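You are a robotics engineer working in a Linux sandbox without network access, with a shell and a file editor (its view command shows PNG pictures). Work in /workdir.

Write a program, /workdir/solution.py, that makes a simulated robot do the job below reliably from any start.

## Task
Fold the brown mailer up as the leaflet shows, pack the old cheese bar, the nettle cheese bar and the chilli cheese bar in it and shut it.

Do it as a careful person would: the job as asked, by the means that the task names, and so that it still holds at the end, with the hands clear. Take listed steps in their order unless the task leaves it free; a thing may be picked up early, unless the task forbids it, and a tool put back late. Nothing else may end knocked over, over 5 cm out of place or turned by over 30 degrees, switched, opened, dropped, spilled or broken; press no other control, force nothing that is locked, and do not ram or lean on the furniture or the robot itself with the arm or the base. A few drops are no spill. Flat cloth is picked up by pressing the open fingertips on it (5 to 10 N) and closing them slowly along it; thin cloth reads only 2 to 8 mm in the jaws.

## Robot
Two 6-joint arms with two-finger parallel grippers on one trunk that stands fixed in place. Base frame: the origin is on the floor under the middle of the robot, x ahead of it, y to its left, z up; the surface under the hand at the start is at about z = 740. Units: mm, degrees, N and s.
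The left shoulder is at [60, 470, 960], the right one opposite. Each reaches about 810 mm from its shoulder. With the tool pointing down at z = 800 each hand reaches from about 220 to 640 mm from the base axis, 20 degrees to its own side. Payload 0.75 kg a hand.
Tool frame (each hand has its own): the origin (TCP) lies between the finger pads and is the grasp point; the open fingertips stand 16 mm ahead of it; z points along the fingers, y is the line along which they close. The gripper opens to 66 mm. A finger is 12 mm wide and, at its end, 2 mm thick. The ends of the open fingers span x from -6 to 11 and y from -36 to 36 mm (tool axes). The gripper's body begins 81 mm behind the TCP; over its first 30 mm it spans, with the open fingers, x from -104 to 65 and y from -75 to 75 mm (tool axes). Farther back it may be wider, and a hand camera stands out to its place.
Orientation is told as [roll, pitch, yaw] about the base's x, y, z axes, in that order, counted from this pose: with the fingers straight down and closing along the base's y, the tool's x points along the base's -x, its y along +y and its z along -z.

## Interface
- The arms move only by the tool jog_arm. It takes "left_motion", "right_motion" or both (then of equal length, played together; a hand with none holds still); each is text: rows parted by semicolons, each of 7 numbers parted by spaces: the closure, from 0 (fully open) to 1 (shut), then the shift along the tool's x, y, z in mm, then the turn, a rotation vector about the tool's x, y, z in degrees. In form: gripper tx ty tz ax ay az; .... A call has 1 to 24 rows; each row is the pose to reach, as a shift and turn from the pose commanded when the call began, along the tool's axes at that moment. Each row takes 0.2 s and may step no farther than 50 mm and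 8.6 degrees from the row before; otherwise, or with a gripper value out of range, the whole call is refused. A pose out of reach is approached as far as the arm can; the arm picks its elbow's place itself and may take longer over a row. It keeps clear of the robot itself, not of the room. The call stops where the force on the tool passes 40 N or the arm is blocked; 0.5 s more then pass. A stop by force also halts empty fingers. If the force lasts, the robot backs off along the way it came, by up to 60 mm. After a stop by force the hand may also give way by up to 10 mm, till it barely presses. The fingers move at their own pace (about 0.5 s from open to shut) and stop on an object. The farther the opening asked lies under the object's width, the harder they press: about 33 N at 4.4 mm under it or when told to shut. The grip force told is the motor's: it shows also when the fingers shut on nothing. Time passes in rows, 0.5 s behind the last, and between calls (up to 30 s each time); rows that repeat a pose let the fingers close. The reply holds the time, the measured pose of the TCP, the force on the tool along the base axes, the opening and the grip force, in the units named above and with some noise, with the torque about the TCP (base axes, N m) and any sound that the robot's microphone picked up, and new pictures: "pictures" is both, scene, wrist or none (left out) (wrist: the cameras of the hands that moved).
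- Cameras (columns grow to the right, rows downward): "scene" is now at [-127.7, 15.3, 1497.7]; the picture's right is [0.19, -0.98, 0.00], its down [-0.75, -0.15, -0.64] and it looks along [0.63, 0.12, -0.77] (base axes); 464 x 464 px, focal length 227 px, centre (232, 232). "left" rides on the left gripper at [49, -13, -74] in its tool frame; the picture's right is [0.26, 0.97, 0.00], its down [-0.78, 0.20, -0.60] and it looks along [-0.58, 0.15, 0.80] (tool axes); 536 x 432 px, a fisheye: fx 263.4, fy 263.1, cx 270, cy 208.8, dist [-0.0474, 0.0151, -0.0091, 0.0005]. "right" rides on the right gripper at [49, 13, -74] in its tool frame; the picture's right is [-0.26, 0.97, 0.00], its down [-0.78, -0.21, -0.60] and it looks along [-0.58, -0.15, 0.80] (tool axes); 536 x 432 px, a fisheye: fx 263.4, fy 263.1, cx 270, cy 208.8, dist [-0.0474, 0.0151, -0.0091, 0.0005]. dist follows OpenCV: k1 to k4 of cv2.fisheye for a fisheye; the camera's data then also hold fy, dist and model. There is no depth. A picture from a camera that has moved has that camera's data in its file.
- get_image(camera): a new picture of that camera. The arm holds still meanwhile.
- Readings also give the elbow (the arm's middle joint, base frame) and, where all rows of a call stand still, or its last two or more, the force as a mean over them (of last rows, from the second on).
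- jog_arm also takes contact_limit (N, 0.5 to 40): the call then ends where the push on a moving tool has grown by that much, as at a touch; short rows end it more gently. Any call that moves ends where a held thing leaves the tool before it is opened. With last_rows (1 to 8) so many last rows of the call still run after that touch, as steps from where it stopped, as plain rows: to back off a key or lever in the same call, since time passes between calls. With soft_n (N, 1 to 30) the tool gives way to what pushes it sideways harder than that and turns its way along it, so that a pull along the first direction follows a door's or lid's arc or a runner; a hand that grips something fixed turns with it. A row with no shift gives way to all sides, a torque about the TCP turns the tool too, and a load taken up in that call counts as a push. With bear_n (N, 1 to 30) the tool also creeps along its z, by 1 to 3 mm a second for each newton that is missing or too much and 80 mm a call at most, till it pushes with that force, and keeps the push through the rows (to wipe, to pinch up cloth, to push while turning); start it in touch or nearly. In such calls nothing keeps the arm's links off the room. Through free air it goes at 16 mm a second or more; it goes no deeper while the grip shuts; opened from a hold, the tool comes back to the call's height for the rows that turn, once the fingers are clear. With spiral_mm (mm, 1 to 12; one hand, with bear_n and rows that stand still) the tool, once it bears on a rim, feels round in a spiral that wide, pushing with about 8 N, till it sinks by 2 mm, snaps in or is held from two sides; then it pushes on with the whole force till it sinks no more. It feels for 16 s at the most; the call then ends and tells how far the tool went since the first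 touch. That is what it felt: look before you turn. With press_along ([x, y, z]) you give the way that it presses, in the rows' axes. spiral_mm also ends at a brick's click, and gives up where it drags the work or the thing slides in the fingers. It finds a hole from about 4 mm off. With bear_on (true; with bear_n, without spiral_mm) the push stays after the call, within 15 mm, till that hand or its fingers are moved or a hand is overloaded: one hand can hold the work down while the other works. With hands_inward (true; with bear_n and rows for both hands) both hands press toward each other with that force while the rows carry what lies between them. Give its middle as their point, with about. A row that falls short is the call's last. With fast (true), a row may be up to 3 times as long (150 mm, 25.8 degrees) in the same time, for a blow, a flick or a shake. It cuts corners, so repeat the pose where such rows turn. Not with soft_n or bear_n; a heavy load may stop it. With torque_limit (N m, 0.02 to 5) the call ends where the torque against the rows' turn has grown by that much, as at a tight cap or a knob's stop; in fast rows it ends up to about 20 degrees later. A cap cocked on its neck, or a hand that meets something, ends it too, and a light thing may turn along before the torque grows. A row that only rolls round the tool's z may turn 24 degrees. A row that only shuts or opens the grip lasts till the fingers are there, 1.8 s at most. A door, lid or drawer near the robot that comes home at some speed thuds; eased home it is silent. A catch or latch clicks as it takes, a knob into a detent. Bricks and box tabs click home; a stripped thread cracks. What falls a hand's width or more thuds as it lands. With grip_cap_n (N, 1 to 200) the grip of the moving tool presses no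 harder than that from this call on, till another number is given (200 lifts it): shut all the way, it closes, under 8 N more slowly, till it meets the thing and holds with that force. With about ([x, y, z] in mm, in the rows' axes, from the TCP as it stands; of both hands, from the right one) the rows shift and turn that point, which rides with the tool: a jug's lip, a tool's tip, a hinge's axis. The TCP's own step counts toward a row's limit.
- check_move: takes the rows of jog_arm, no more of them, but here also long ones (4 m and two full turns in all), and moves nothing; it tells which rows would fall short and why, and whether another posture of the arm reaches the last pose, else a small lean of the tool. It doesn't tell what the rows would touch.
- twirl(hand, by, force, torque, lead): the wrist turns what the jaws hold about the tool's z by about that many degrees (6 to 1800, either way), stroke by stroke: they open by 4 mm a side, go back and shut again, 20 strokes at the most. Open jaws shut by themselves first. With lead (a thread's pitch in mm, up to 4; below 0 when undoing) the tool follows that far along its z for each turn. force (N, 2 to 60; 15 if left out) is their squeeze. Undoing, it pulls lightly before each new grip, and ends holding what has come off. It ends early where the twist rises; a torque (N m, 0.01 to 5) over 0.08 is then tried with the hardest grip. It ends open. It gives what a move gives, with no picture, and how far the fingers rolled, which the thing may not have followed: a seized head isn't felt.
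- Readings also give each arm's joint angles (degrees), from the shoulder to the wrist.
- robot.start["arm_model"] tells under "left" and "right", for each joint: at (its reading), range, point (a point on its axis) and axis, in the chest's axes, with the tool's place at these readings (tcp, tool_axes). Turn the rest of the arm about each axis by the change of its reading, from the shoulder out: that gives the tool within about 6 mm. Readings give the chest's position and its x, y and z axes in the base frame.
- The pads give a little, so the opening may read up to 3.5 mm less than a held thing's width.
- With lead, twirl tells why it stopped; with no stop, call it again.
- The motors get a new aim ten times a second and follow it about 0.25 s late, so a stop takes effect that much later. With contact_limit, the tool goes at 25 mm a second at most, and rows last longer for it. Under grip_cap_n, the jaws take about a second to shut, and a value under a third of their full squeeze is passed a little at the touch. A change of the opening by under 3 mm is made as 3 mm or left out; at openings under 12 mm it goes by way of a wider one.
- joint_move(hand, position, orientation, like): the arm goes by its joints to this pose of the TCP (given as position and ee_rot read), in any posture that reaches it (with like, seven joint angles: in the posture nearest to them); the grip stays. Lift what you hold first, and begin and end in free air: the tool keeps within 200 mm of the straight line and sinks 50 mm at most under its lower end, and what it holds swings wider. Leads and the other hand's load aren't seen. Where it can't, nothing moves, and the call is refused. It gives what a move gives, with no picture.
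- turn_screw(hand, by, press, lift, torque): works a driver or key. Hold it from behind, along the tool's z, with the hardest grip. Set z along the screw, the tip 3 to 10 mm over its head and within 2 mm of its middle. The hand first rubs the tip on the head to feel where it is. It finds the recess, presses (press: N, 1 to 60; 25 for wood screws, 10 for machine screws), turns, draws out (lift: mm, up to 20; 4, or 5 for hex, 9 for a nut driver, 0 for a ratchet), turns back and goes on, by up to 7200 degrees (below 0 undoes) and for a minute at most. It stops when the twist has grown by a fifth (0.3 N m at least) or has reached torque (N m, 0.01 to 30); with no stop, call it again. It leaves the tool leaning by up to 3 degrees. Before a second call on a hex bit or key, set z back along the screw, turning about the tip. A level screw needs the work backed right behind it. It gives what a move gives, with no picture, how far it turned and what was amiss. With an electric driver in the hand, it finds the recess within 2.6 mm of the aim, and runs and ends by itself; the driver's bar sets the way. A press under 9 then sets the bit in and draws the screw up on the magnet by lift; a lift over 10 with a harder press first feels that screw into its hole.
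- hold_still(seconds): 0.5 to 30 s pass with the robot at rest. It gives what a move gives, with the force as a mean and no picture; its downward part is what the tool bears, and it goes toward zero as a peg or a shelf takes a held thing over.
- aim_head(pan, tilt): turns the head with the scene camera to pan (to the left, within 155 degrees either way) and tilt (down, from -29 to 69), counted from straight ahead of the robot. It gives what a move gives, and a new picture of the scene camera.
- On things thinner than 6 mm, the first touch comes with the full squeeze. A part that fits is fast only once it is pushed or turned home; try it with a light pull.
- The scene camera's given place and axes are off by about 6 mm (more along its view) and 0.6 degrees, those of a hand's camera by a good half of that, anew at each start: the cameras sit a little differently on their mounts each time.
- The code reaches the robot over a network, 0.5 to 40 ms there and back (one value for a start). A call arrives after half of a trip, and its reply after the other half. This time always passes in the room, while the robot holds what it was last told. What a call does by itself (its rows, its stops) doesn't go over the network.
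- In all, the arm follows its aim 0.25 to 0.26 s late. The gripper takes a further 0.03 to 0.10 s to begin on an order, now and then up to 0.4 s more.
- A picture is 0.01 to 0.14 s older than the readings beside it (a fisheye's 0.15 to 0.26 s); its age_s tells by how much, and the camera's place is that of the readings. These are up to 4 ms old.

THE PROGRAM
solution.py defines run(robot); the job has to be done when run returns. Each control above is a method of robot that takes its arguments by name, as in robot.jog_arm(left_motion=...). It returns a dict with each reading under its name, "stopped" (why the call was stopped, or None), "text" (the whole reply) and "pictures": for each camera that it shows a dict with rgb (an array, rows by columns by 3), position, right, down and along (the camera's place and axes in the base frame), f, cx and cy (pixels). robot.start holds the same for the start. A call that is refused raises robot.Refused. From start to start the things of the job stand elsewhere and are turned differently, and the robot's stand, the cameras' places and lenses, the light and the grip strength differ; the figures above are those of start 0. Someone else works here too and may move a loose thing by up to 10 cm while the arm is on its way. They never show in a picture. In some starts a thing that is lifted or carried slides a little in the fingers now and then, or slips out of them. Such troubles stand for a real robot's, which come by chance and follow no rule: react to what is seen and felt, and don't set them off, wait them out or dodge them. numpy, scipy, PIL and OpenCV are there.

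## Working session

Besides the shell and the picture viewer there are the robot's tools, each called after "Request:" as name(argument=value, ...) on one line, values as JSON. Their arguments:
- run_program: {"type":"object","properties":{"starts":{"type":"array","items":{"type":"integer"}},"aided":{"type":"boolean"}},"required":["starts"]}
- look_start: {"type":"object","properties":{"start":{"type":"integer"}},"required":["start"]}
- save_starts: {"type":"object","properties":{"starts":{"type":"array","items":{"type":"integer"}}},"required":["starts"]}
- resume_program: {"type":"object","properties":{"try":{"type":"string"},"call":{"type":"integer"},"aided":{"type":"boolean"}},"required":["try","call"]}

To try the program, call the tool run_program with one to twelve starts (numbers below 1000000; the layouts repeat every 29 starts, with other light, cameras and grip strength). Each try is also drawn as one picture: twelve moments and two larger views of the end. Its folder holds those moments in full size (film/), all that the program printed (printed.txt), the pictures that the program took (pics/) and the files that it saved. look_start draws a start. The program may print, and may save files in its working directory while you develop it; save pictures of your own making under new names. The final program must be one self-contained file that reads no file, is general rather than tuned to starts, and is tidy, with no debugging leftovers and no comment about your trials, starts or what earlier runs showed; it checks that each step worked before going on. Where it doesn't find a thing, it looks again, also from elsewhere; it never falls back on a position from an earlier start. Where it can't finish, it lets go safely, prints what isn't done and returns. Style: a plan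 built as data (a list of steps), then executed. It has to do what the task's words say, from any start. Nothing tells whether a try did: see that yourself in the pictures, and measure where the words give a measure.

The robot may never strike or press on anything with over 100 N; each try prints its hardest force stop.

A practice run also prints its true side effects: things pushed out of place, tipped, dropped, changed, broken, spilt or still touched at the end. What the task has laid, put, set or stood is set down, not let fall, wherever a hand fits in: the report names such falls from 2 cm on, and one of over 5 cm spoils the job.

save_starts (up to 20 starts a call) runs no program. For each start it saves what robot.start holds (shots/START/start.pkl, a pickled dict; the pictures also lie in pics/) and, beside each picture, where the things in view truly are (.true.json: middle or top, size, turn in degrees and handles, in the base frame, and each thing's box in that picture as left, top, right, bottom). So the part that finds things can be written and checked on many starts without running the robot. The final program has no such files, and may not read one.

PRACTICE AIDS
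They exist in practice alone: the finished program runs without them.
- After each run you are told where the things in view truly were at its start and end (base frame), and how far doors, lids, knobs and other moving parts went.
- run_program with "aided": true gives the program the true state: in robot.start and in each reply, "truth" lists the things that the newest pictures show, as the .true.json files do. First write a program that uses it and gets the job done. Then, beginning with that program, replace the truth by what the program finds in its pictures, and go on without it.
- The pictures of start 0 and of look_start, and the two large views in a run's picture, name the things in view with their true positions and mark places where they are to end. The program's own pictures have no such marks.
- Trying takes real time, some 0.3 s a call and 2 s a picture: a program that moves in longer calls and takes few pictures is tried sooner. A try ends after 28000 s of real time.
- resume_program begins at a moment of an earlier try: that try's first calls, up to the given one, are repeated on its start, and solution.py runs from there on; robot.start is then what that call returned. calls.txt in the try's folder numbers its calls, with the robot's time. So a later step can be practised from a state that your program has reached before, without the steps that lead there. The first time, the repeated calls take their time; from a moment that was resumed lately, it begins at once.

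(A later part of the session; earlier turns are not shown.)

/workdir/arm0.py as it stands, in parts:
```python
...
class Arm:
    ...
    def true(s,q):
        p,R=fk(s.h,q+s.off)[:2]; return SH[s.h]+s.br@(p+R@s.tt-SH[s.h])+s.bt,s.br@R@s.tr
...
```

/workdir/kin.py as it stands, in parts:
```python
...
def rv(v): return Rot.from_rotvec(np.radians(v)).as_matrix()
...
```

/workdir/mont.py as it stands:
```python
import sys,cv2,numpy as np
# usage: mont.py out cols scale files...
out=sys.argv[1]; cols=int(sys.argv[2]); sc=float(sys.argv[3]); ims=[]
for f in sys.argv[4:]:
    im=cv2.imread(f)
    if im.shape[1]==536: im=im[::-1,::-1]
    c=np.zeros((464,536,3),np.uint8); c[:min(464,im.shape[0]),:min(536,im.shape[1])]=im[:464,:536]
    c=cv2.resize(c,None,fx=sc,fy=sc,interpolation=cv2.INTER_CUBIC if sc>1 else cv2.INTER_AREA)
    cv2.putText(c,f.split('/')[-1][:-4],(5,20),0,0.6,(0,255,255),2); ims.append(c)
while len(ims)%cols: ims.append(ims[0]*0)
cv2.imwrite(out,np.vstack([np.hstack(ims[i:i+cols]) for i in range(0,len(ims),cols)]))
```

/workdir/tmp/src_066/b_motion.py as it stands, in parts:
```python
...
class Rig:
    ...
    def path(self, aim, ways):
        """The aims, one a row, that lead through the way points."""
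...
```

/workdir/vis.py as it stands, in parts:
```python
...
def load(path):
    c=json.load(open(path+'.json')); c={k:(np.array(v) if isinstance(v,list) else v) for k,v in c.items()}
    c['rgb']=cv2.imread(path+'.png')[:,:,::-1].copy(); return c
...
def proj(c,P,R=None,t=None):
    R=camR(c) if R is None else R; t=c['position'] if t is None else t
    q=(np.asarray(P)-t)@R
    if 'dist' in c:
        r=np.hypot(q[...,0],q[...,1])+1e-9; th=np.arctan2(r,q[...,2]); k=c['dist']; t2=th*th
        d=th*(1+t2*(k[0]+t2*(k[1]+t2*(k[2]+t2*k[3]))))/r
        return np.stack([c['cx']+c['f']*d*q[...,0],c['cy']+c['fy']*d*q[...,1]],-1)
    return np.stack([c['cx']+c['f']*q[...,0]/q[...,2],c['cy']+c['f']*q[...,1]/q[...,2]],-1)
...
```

View /workdir/tmp/a.png

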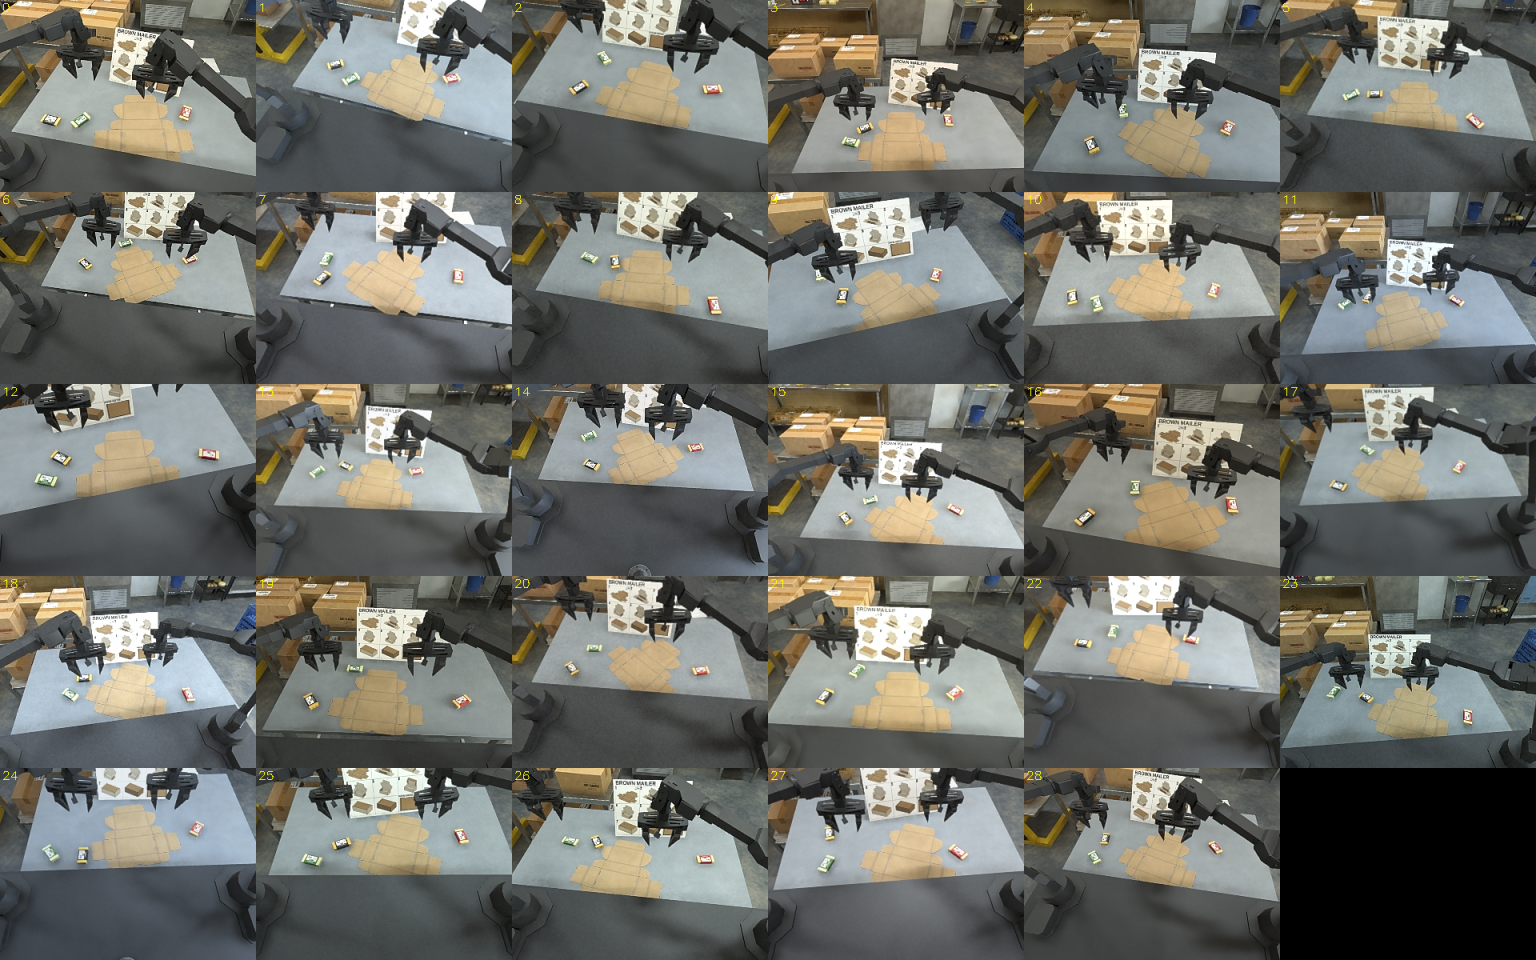

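```bash
cd /workdir; cat t_cal.py t_cal2.py; cat e1.py | head -60; ls runs | head -12
```

```text
from vfit import *
out={}
RES=[[] for _ in SEG]
for st in (0,19):
    tr,log,sc=pickle.load(open(f'runs/009_start{st}/cal.pkl','rb'))
    th=[t for t in tr if t['name']=='brown mailer'][0];B=rv([0,0,th['yaw']+90]);o=np.array([*th['centre'][:2],740])
    for h in ('left','right'):
        L=[x for x in log if x[0]==h];mt,mR,X=fit_mount(h,[x[2] for x in L]);print(st,h,X)
        mask=fmask(L[0][2],mt,mR,66);D=[]
        for _,r,c,cmd in L:
            p=np.array(r[h+'_position']);R=rpy2R(r[h+'_ee_rot']);t0,Rm0=mount(h)
            Rc=camR(c)@Rm0.T;pc=c['position']-Rc@t0
            Rf,tf,ok,U,nn,s=fit_flat(c,B.T@Rc@mR,B.T@(pc+Rc@mt-o),mask)
            Rt=B@Rf@mR.T;pt=B@tf+o-Rt@mt
            cov=np.linalg.inv(s.jac.T@s.jac)*.25
            print(ok.sum(),np.median(np.abs(s.fun)).round(2),'sd',np.sqrt(np.diag(cov))[3:].max().round(2),'cam-read',pc-p,'dp',pt-pc,'dw',np.degrees(Rot.from_matrix(Rt@Rc.T).as_rotvec()),'tool',np.degrees(Rot.from_matrix(Rc.T@Rt).as_rotvec())) if st==0 and h=='right' else 0
            D.append(dict(p=pc,R=Rc,pt=pt,Rt=Rt,ok=ok,U=U,n=nn,r=r,c={k:v for k,v in c.items() if k!='rgb'},cmd=cmd,med=np.median(np.abs(s.fun)),sd=np.sqrt(np.diag(cov))[3:].max()))
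            d=rays(c,U)@Rf.T;Q=tf+d*((3-tf[2])/d[:,2])[:,None]
            for j,e in zip(OID[ok],((Q-OP[ok])*ON[ok]).sum(1)): RES[j].append(e)
        out[st,h]=(D,mt,mR,B,o)
pickle.dump(out,open('tmp/calfit.pkl','wb'))
print([(tuple(int(x) for x in SEG[j][0]),round(float(np.median(r)),1)) for j,r in enumerate(RES)])
from vfit import *
out=pickle.load(open('tmp/calfit.pkl','rb'))
J=[0,1,3,4,5,6]
def axes(h,q):
    p,C,el,w=fk(h,q);s=-1 if h=='left' else 1;A=rv([0,0,s*q[0]]);B=A@rv([0,q[1]+q[3],0])
    return [(np.array([0,0,s*1.]),SH[h]),(A[:,1],SH[h]),(A[:,1],el),(s*B[:,2],w),(B@rv([0,0,s*q[4]])[:,1],w),(s*C[:,2],w)],p,C,el,w
def feats(h,d):
    q=ik(h,d['p'],d['R']);ax,p,C,el,w=axes(h,q);F={}
    tw=lambda a,o:np.r_[np.cross(a,p-o)*np.pi/180,a]
    com=w+C@[-8,0,90]
    qc=ik(h,*d['cmd'])
    for k,(a,o) in enumerate(ax):
        F[f'off{k}']=tw(a,o)
        ms=[(com,.75)]+([(w*.6+el*.4,.6)] if k<=2 else [])+([(el*.6+SH[h]*.4,.8)] if k<=1 else [])
        g=sum(np.cross(c-o,[0,0,-9.81*m])@a/1000 for c,m in ms)
        if k: F[f'grav{k}']=tw(a,o)*g
        if k>=3: F[f'sgn{k}']=tw(a,o)*np.tanh(g/.03)
        F[f'lin{k}']=tw(a,o)*(q[J[k]]-[45*1,30,80,0,70,0][k])/57.3
        F[f'err{k}']=tw(a,o)*(q-qc)[J[k]]
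    for k in range(3):
        e=np.eye(3)[k];F[f'bt{k}']=np.r_[e,0,0,0];F[f'br{k}']=tw(e,SH[h]);F[f'tt{k}']=np.r_[C[:,k],0,0,0];F[f'tr{k}']=tw(C[:,k],p)
    return F
def system(h,D,mt,mR,B,o,names):
    A=[];b=[]
    for d in D:
        F=feats(h,d);M=np.array([F[n] for n in names]).T
        def uv(x):
            Rt=rv(x[3:])@d['Rt'];pt=d['pt']+x[:3];return (proj(d['c'],OP[d['ok']]@B.T+o,Rt@mR,pt+Rt@mt)*d['n']).sum(1)
        u0=uv(np.zeros(6));Jm=np.array([(uv(e*.01)-u0)/.01 for e in np.eye(6)]).T
        cov=np.linalg.inv(Jm.T@Jm)*1.0+np.diag([.3,.3,.3,.05,.05,.05])**2;W=np.linalg.cholesky(np.linalg.inv(cov)).T
        y=np.r_[d['pt']-d['p'],np.degrees(Rot.from_matrix(d['Rt']@d['R'].T).as_rotvec())]
        A.append((M,W));b.append(y)
    return A,b
def fit(A,b,pri,idx):
    M=np.vstack([A[i][1]@A[i][0] for i in idx]+[np.diag(1/pri)]);y=np.r_[np.concatenate([A[i][1]@b[i] for i in idx]),0*pri]
    return np.linalg.lstsq(M,y,rcond=None)[0]
base=['bt0','bt1','br2']
sets={'off':base+[f'off{k}' for k in range(6)]}
sets['grav']=sets['off']+[f'grav{k}' for k in (1,2,3,4)]
sets['sgn']=sets['grav']+['sgn3','sgn4','sgn5']
sets['sgn+tool']=sets['sgn']+['tr0','tr1','tt0','tt1','tt2']
sets['+base']=sets['sgn+tool']+['bt2','br0','br1']
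sets['+lin']=sets['+base']+[f'lin{k}' for k in range(6)]
sets['+err']=sets['+base']+[f'err{k}' for k in range(6)]
if __name__=='__main__':
  for nm,names in sets.items():
    print(nm,names[-6:])
    for (st,h),(D,mt,mR,B,o) in out.items():
        D=[d for d in D if d['sd']<.8];A,b=system(h,D,mt,mR,B,o,names);pri=np.array([3. if n[1]=='t' else 1.5 for n in names])
        x=fit(A,b,pri,range(len(D)));E=np.array([b[i]-A[i][0]@fit(A,b,pri,[j for j in range(len(D)) if j!=i]) for i in range(len(D))])
        print('  ',st,h[0],'LOO',np.sqrt((E**2).mean(0)),x if nm in('sgn','+base') else x[-6:])
def cs(a): return np.cos(np.radians(a)),np.sin(np.radians(a))
def back(th,ep,ga):
    c,s=cs(th); u=np.array([c,0,s]); n=np.array([-s,0,c]); out=cs(ep)[0]*np.array([0,1,0])+cs(ep)[1]*n; c,s=cs(ga)
    return lookR(-c*out-s*u,s*out-c*u)
def onback(th,r,y,d=0):
    c,s=cs(th); return np.array([59+r*c-d*s,y,1.5+r*s+d*c])
def main(robot):
    r=Rig(robot,CAL[19]); r.frame(370,39,-5)
    A=fin(-1,66); B=fin(1,66); h='left'; P=(84,97,3)
    r.jump(h,(84,97,40),back(0,88,0),A)
    r.jump('right',(20,-10,80),tilt(60,35,'-x'),fin(0,0))
    r.go(left=[dict(p=(84,97,10)),dict(p=P,step=3),dict(F=(0,0,-18),n=2)],right=[dict(g=1)],pictures='wrist'); r.say('b',h)
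    r.go(left=[dict(g=1,tip=fin(-1,55),m=1,n=5),dict(n=3)],opt=dict(grip_cap_n=6)); r.say('c',h)
    r.go(left=[dict(R=back(0,122,0),tip=fin(-1,r.last['left_opening']),m=1),dict(n=8)]); r.say('t',h)
    r.go(left=[dict(g=0,tip=A,m=1,n=2),dict(n=2),dict(F=(0,0,0),n=2),dict(d=(0,0,25)),dict(p=(100,172,25),tip=B,R=back(0,40,0))]); r.say('o',h)
    r.go(left=[dict(p=(100,165,8)),dict(p=(100,160,4),step=3)],right=[dict(p=(25,45,12)),dict(p=(25,45,3),step=3),dict(F=(0,0,-22),n=2)]); r.say('h','right'); r.say('s',h)
    r.go(left=[dict(p=(102,106,3.5),step=6)],pictures='wrist'); r.say('s',h)
    for th,ep,ga,rr,y in ((12,36,5,43,102),(30,28,15,42,98),(50,15,28,40,98),(72,0,40,36,100)):
        r.go(left=[dict(p=onback(th,rr,y,-1.5),R=back(th,ep,ga),step=5)]); r.say('u%d'%th,h)
    robot.get_image(camera='left')
    r.go(left=[dict(g=1,tip=fin(1,3),m=1,n=8),dict(n=3)],opt=dict(grip_cap_n=30)); r.say('c',h)
    r.go(right=[dict(F=(0,0,0),n=2),dict(d=(-10,-30,40)),dict(p=(-20,-220,140),step=30)]); r.say('c',h)
    for th in (90,110,130):
        r.go(left=[dict(p=onback(th,36,100,-1.5),R=back(th,0,40),F=(0,0,-4))]); r.say('r%d'%th,h)
    r.go(left=[dict(n=20)],pictures='both'); r.say('w',h)
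    r.go(left=[dict(p=onback(th,36,100,-1.5),R=back(th,0,40),F=(0,0,0)) for th in (115,100,82)]+[dict(g=.5,tip=fin(0,0),m=1,n=2),dict(n=2),dict(d=(8,75,60))],pictures='both'); r.say('e',h)
003_start1
004_start0
005_start0
006_start0
007_start0
007_start3
008_start0
009_start0
009_start19
010_start19
011_start19
012_start19
```

```bash
cd /workdir; sed -n '/^def run/,$p' runs/009_start0/solution.py | head -50; ls runs/009_start0/pics | head -40 | tr '\n' ' '; python3 mont.py tmp/a.png 4 0.7 $(ls runs/009_start0/pics/*left.png | sed -n '2,9p'); ls runs/0[3-6]*/pics/*.png | wc -l
```

```text
def run(robot):
    rng=np.random.default_rng(1)
    th=[t for t in robot.start['truth'] if t['name']=='brown mailer'][0]
    r=Rig(robot,{h:((0,0,0),(0,0,0)) for h in ('left','right')}); r.frame(*th['centre'][:2],th['yaw']+90)
    log=[]
    r.jump('right',(300,-380,1000),R0,world=True)
    for h,s in (('left',1),('right',-1)):
        Rc=Rot.from_euler('ZYZ',[s*165.2,36.64,-90],degrees=True).as_matrix()
        poses=[]
        while len(poses)<26:
            az=rng.uniform(0,360);t=55*np.sqrt(rng.uniform())
            R=tilt(az,t,'x',rng.uniform(-180,180)); p=np.array([rng.uniform(290,520),s*rng.uniform(-60,260),rng.uniform(800,890)])
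            q=ik(h,p,R)
            if q is None or q[1]>62 or q[3]<25 or not 20<q[5]<115 or abs(q[4])>90 or abs(q[6])>150: continue
            body=np.array([[0,75,-90],[0,-75,-90],[-104,0,-105],[65,0,-74],[0,0,-200]])@R.T+p
            if body[:,0].min()<225 or body[:,2].min()<790 or body[:,0].max()>590: continue
            cam=p+R@[48.6,-s*12.9,-74]; d=R@Rc@unit([0,-.45,1])
            if d[2]>-.6: continue
            hit=r.B.T@(cam+d*(740-cam[2])/d[2]-r.o)
            if not(-30<hit[0]<150 and abs(hit[1])<110): continue
            poses.append((p,R,q))
        cur=ik(h,np.array([330,s*300,1000]),R0)
        while poses:
            k=int(np.argmin([np.abs(x[2]-cur).max() for x in poses]));p,R,cur=poses.pop(k)
            try: r.jump(h,p,R,world=True)
            except robot.Refused as e: print(e); continue
            rr=robot.hold_still(seconds=.5); c=robot.get_image(camera=h)['pictures'][h]
            log.append((h,rr,c,r.arm[h].cmd))
        r.jump(h,(300,s*380,1000),R0,world=True)
    pickle.dump((robot.start['truth'],log,robot.get_image(camera='scene')['pictures']['scene']),open('cal.pkl','wb'))
000_left.json 000_left.png 000_right.json 000_right.png 000_scene.json 000_scene.png 005_left.json 005_left.png 008_left.json 008_left.png 011_left.json 011_left.png 015_left.json 015_left.png 018_left.json 018_left.png 022_left.json 022_left.png 025_left.json 025_left.png 028_left.json 028_left.png 032_left.json 032_left.png 035_left.json 035_left.png 039_left.json 039_left.png 042_left.json 042_left.png 045_left.json 045_left.png 049_left.json 049_left.png 052_left.json 052_left.png 056_left.json 056_left.png 059_left.json 059_left.png 144
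```

View /workdir/tmp/a.png

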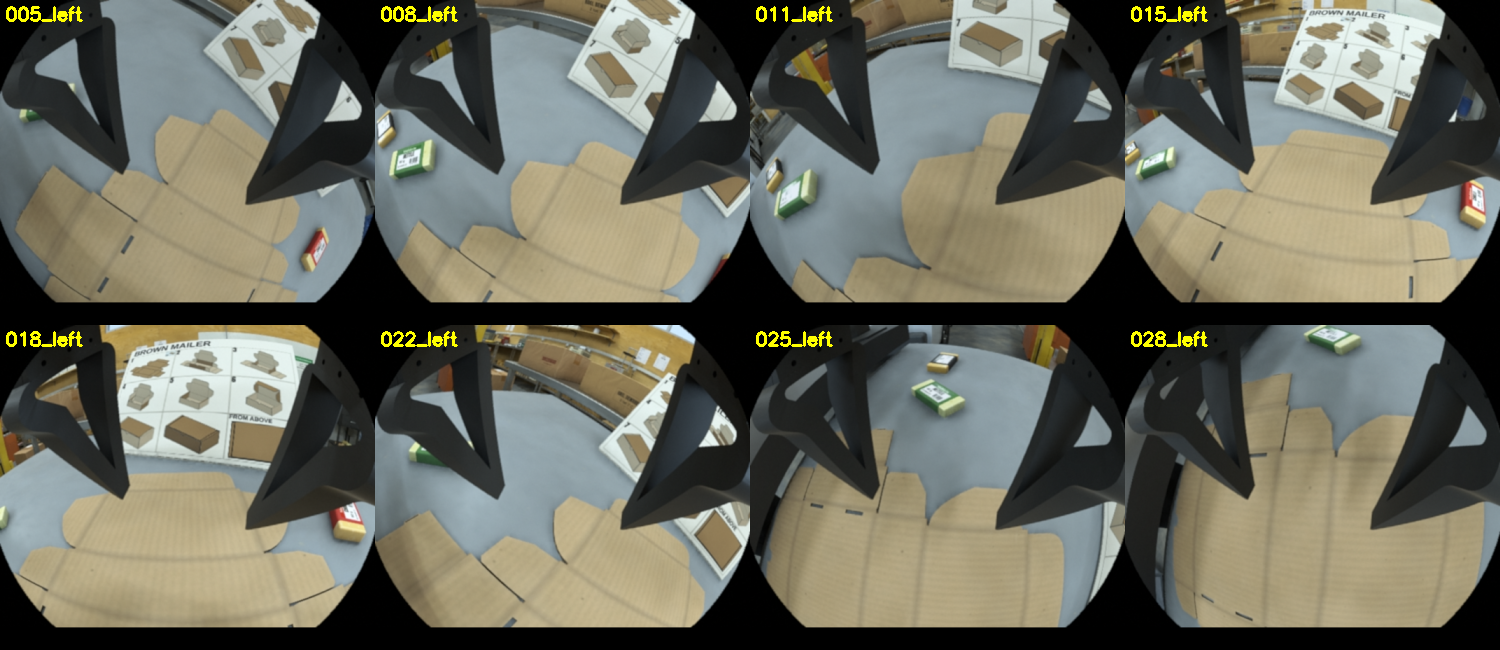

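```bash
cd /workdir; ls runs/0[3-6]*/pics/*.png | grep -v 000_ | tr '\n' ' ' | sed 's/_start19\/pics//g; s/runs\///g'; python3 mont.py tmp/a.png 3 1 $(ls runs/040*/pics/*left.png | grep -v 000_ | tail -2) $(ls runs/040*/pics/*right.png | grep -v 000_| tail -1) $(ls runs/066*/pics/*.png | grep -v 000_| tail -3)
```

```text
030/041_left.png 030/041_scene.png 030/048_left.png 030/053_left.png 030/053_scene.png 030/055_left.png 030/057_left.png 030/057_scene.png 031/005_left.png 031/009_left.png 031/009_scene.png 031/011_left.png 031/016_left.png 031/016_scene.png 031/018_left.png 031/022_left.png 031/022_scene.png 032/015_left.png 032/015_scene.png 032/028_left.png 032/028_scene.png 032/041_left.png 032/041_scene.png 033/009_left.png 033/017_left.png 033/024_left.png 033/032_left.png 033/039_left.png 033/045_left.png 034/011_left.png 034/011_scene.png 034/021_left.png 034/021_scene.png 035/041_left.png 035/041_scene.png 035/065_left.png 035/065_right.png 035/065_scene.png 035/083_right.png 035/083_scene.png 036/086_right.png 036/086_scene.png 036/106_left.png 036/106_scene.png 036/123_right.png 037/108_left.png 037/108_scene.png 038/109_left.png 038/109_scene.png 038/148_left.png 038/148_right.png 038/148_scene.png 039/109_left.png 039/109_scene.png 039/151_left.png 039/151_right.png 039/151_scene.png 040/034_left.png 040/034_scene.png 040/060_left.png 040/060_right.png 040/060_scene.png 040/077_right.png 040/077_scene.png 040/097_left.png 040/097_scene.png 041/101_left.png 041/101_scene.png 041/133_left.png 041/133_right.png 041/133_scene.png 042/102_left.png 042/102_scene.png 043/102_left.png 043/102_scene.png 043/136_left.png 043/136_right.png 043/136_scene.png 044/102_left.png 044/102_scene.png 044/148_left.png 044/148_right.png 044/148_scene.png 045/102_left.png 045/102_scene.png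 045/140_left.png 045/140_scene.png 046/141_left.png 046/141_scene.png 047/142_left.png 047/142_scene.png 047/171_left.png 047/171_scene.png 048/172_left.png 048/172_scene.png 048/185_left.png 049/187_left.png 052/253_scene.png 052/254_scene.png 052/255_scene.png 052/256_scene.png 052/257_scene.png 052/258_scene.png 053/253_scene.png 053/255_scene.png 053/257_scene.png 053/259_scene.png 053/261_scene.png 053/263_scene.png 055/004_right.png 056/004_right.png 056/008_right.png 057/004_right.png 057/008_right.png 064/375_left.png 064/375_scene.png 065/374_left.png 065/374_scene.png 066/390_left.png 066/390_scene.png 
```

View /workdir/tmp/a.png

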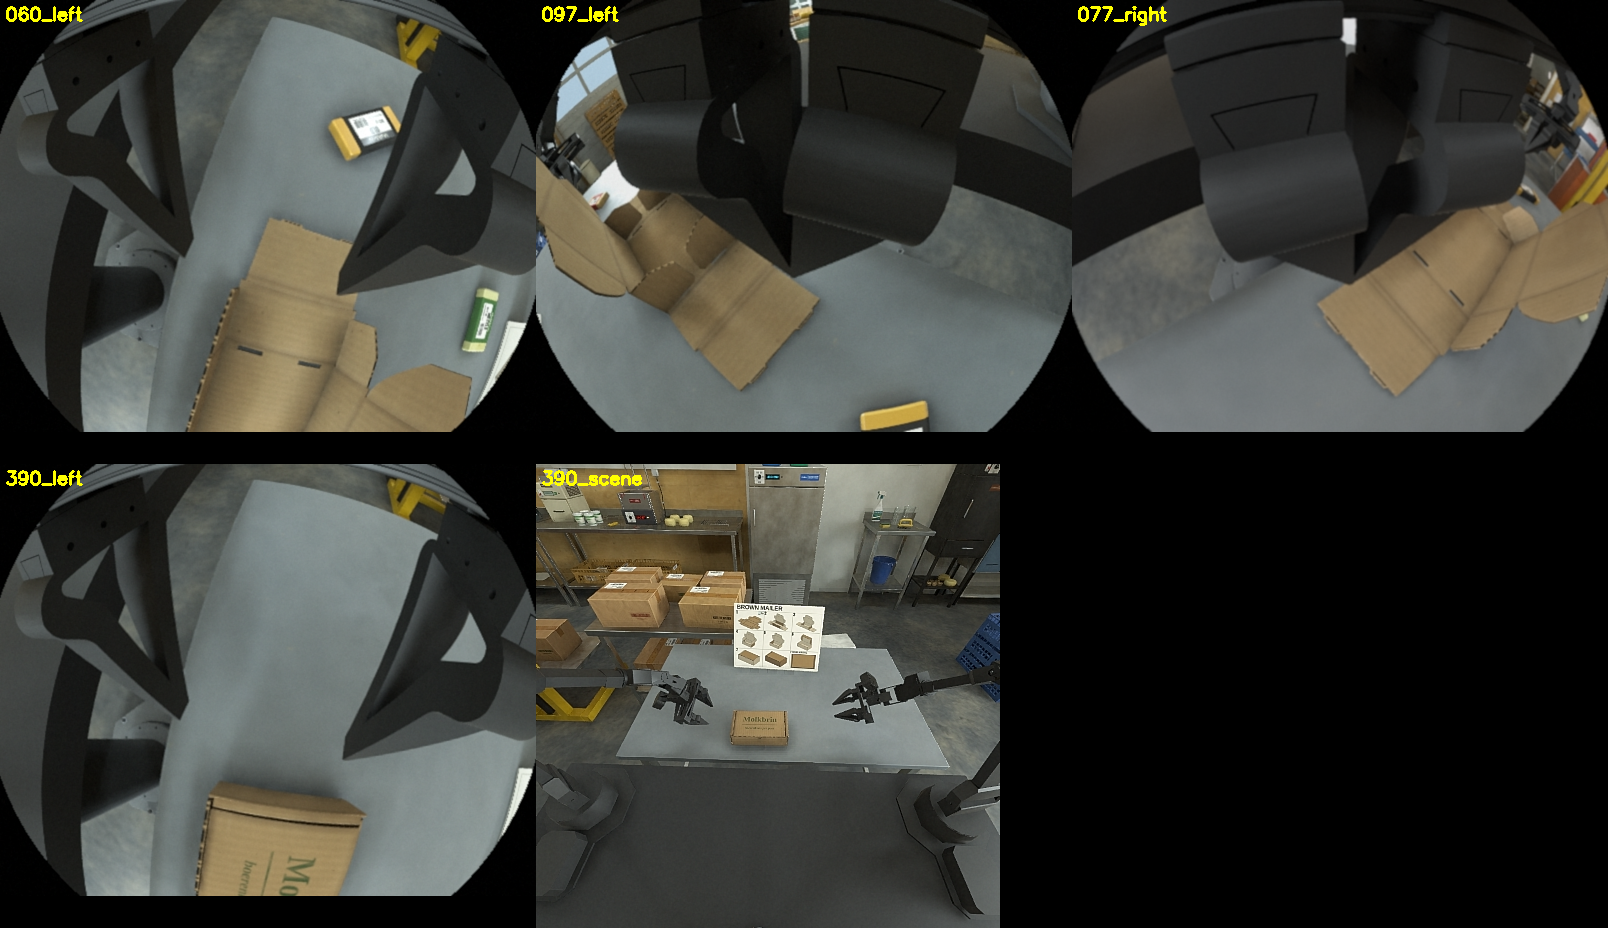

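```bash
cd /workdir; cat > tmp/col.py <<'E'
import sys; sys.path.insert(0,'/workdir')
from vis import *
import pickle
np.set_printoptions(precision=2,suppress=True,linewidth=200)
for s in range(0,29,2):
    r=pickle.load(open(f'shots/{s}/start.pkl','rb')); T=json.load(open(f'shots/{s}/pics/000_scene.true.json'))
    T=T['things'] if isinstance(T,dict) else T
    m=[t for t in T if t['name']=='brown mailer'][0]; B=rv([0,0,m['yaw']+90]); o=np.array(m['centre'])
    line=''
    for cam in ('scene','left'):
        c=r['pictures'][cam]; c={k:(np.array(v) if isinstance(v,list) else v) for k,v in c.items()}
        def col(P):
            uv=proj(c,P).round().astype(int); ok=(uv[:,0]>=0)&(uv[:,1]>=0)&(uv[:,0]<c['rgb'].shape[1])&(uv[:,1]<c['rgb'].shape[0]); v=c['rgb'][uv[ok,1],uv[ok,0]].astype(float); v=v[v.sum(1)>200]
            return np.median(v,0) if len(v) else np.full(3,np.nan)
        g=np.random.default_rng(0)
        card=col(np.c_[g.uniform(0,150,200),g.uniform(-70,70,200),np.zeros(200)]@B.T+o); tab=col(np.c_[g.uniform(300,580,400),g.choice([-1,1],400)*g.uniform(330,450,400),np.full(400,740)])
        b=card/tab; line+=f' | {cam} table {tab.astype(int)} card/t {b} tint {(b[0]-b[2])/b.sum():.2f} hue {(b[1]-b[2])/(b[0]-b[2]):.2f}'
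    print(s,line)
print({k:v for k,v in r['pictures']['left'].items() if k!='rgb'}); print({k:v for k,v in r['pictures']['scene'].items() if k!='rgb'}); print(r.keys())
E
python3 tmp/col.py 2>&1 | grep -v Warn
```

```text
0  | scene table [171 180 175] card/t [1.27 1.06 0.81] tint 0.15 hue 0.53 | left table [144 162 168] card/t [1.26 1.04 0.79] tint 0.15 hue 0.53
2  | scene table [161 171 168] card/t [1.22 1.02 0.78] tint 0.15 hue 0.55 | left table [143 156 159] card/t [1.24 1.03 0.76] tint 0.16 hue 0.55
4  | scene table [133 143 145] card/t [1.33 1.11 0.83] tint 0.15 hue 0.56 | left table [150 158 155] card/t [1.29 1.08 0.81] tint 0.15 hue 0.55
6  | scene table [169 178 175] card/t [1.24 1.03 0.78] tint 0.15 hue 0.55 | left table [138 142 136] card/t [1.28 1.06 0.79] tint 0.16 hue 0.56
8  | scene table [158 169 168] card/t [1.25 1.04 0.78] tint 0.15 hue 0.55 | left table [147 159 163] card/t [1.29 1.06 0.79] tint 0.16 hue 0.54
10  | scene table [179 185 182] card/t [1.26 1.05 0.8 ] tint 0.15 hue 0.54 | left table [159 160 154] card/t [1.27 1.06 0.8 ] tint 0.15 hue 0.55
12  | scene table [158 170 175] card/t [1.25 1.04 0.78] tint 0.15 hue 0.54 | left table [149 165 177] card/t [1.26 1.04 0.78] tint 0.16 hue 0.53
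14  | scene table [166 175 180] card/t [1.27 1.07 0.82] tint 0.14 hue 0.55 | left table [177 189 192] card/t [1.24 1.03 0.8 ] tint 0.14 hue 0.52
16  | scene table [152 154 145] card/t [1.22 1.01 0.74] tint 0.16 hue 0.55 | left table [157 163 154] card/t [1.29 1.07 0.79] tint 0.16 hue 0.57
18  | scene table [183 201 216] card/t [1.3  1.08 0.82] tint 0.15 hue 0.55 | left table [151 185 213] card/t [1.28 1.08 0.81] tint 0.15 hue 0.57
20  | scene table [163 170 170] card/t [1.26 1.05 0.79] tint 0.15 hue 0.55 | left table [142 149 148] card/t [1.3  1.07 0.8 ] tint 0.16 hue 0.54
22  | scene table [182 187 182] card/t [1.28 1.08 0.85] tint 0.13 hue 0.54 | left table [169 175 172] card/t [1.35 1.13 0.87] tint 0.14 hue 0.53
24  | scene table [152 168 185] card/t [1.32 1.11 0.84] tint 0.14 hue 0.56 | left table [163 174 185] card/t [1.3  1.08 0.83] tint 0.15 hue 0.54
26  | scene table [179 185 181] card/t [1.18 1.03 0.8 ] tint 0.13 hue 0.60 | left table [166 179 176] card/t [1.22 1.02 0.76] tint 0.15 hue 0.55
28  | scene table [160 168 167] card/t [1.25 1.04 0.79] tint 0.15 hue 0.55 | left table [185 193 191] card/t [1.24 1.03 0.78] tint 0.15 hue 0.53
{'position': array([ 297.3,  336.7, 1073.5]), 'right': array([-0.25,  0.97,  0.01]), 'down': array([0.78, 0.2 , 0.59]), 'along': array([ 0.57,  0.16, -0.81]), 'f': 263.4, 'cx': 270.0, 'cy': 208.8, 'fy': 263.1, 'dist': array([-0.05,  0.02, -0.01,  0.  ]), 'model': 'fisheye', 'age_s': 0.203}
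{'position': array([-138.3,   11.3, 1484.6]), 'right': array([ 0.16, -0.99,  0.  ]), 'down': array([-0.85, -0.14, -0.5 ]), 'along': array([ 0.49,  0.08, -0.87]), 'f': 185.9, 'cx': 232.0, 'cy': 232.0, 'age_s': 0.105}
dict_keys(['stopped', 'text', 'time_s', 'left_position', 'left_ee_rot', 'left_wrist_force', 'left_torque', 'left_opening', 'left_finger_force', 'left_joint angles', 'left_elbow', 'right_position', 'right_ee_rot', 'right_wrist_force', 'right_torque', 'right_opening', 'right_finger_force', 'right_joint angles', 'right_elbow', 'chest position', 'chest axes', 'head pan, tilt', 'pictures', 'arm_model'])
```

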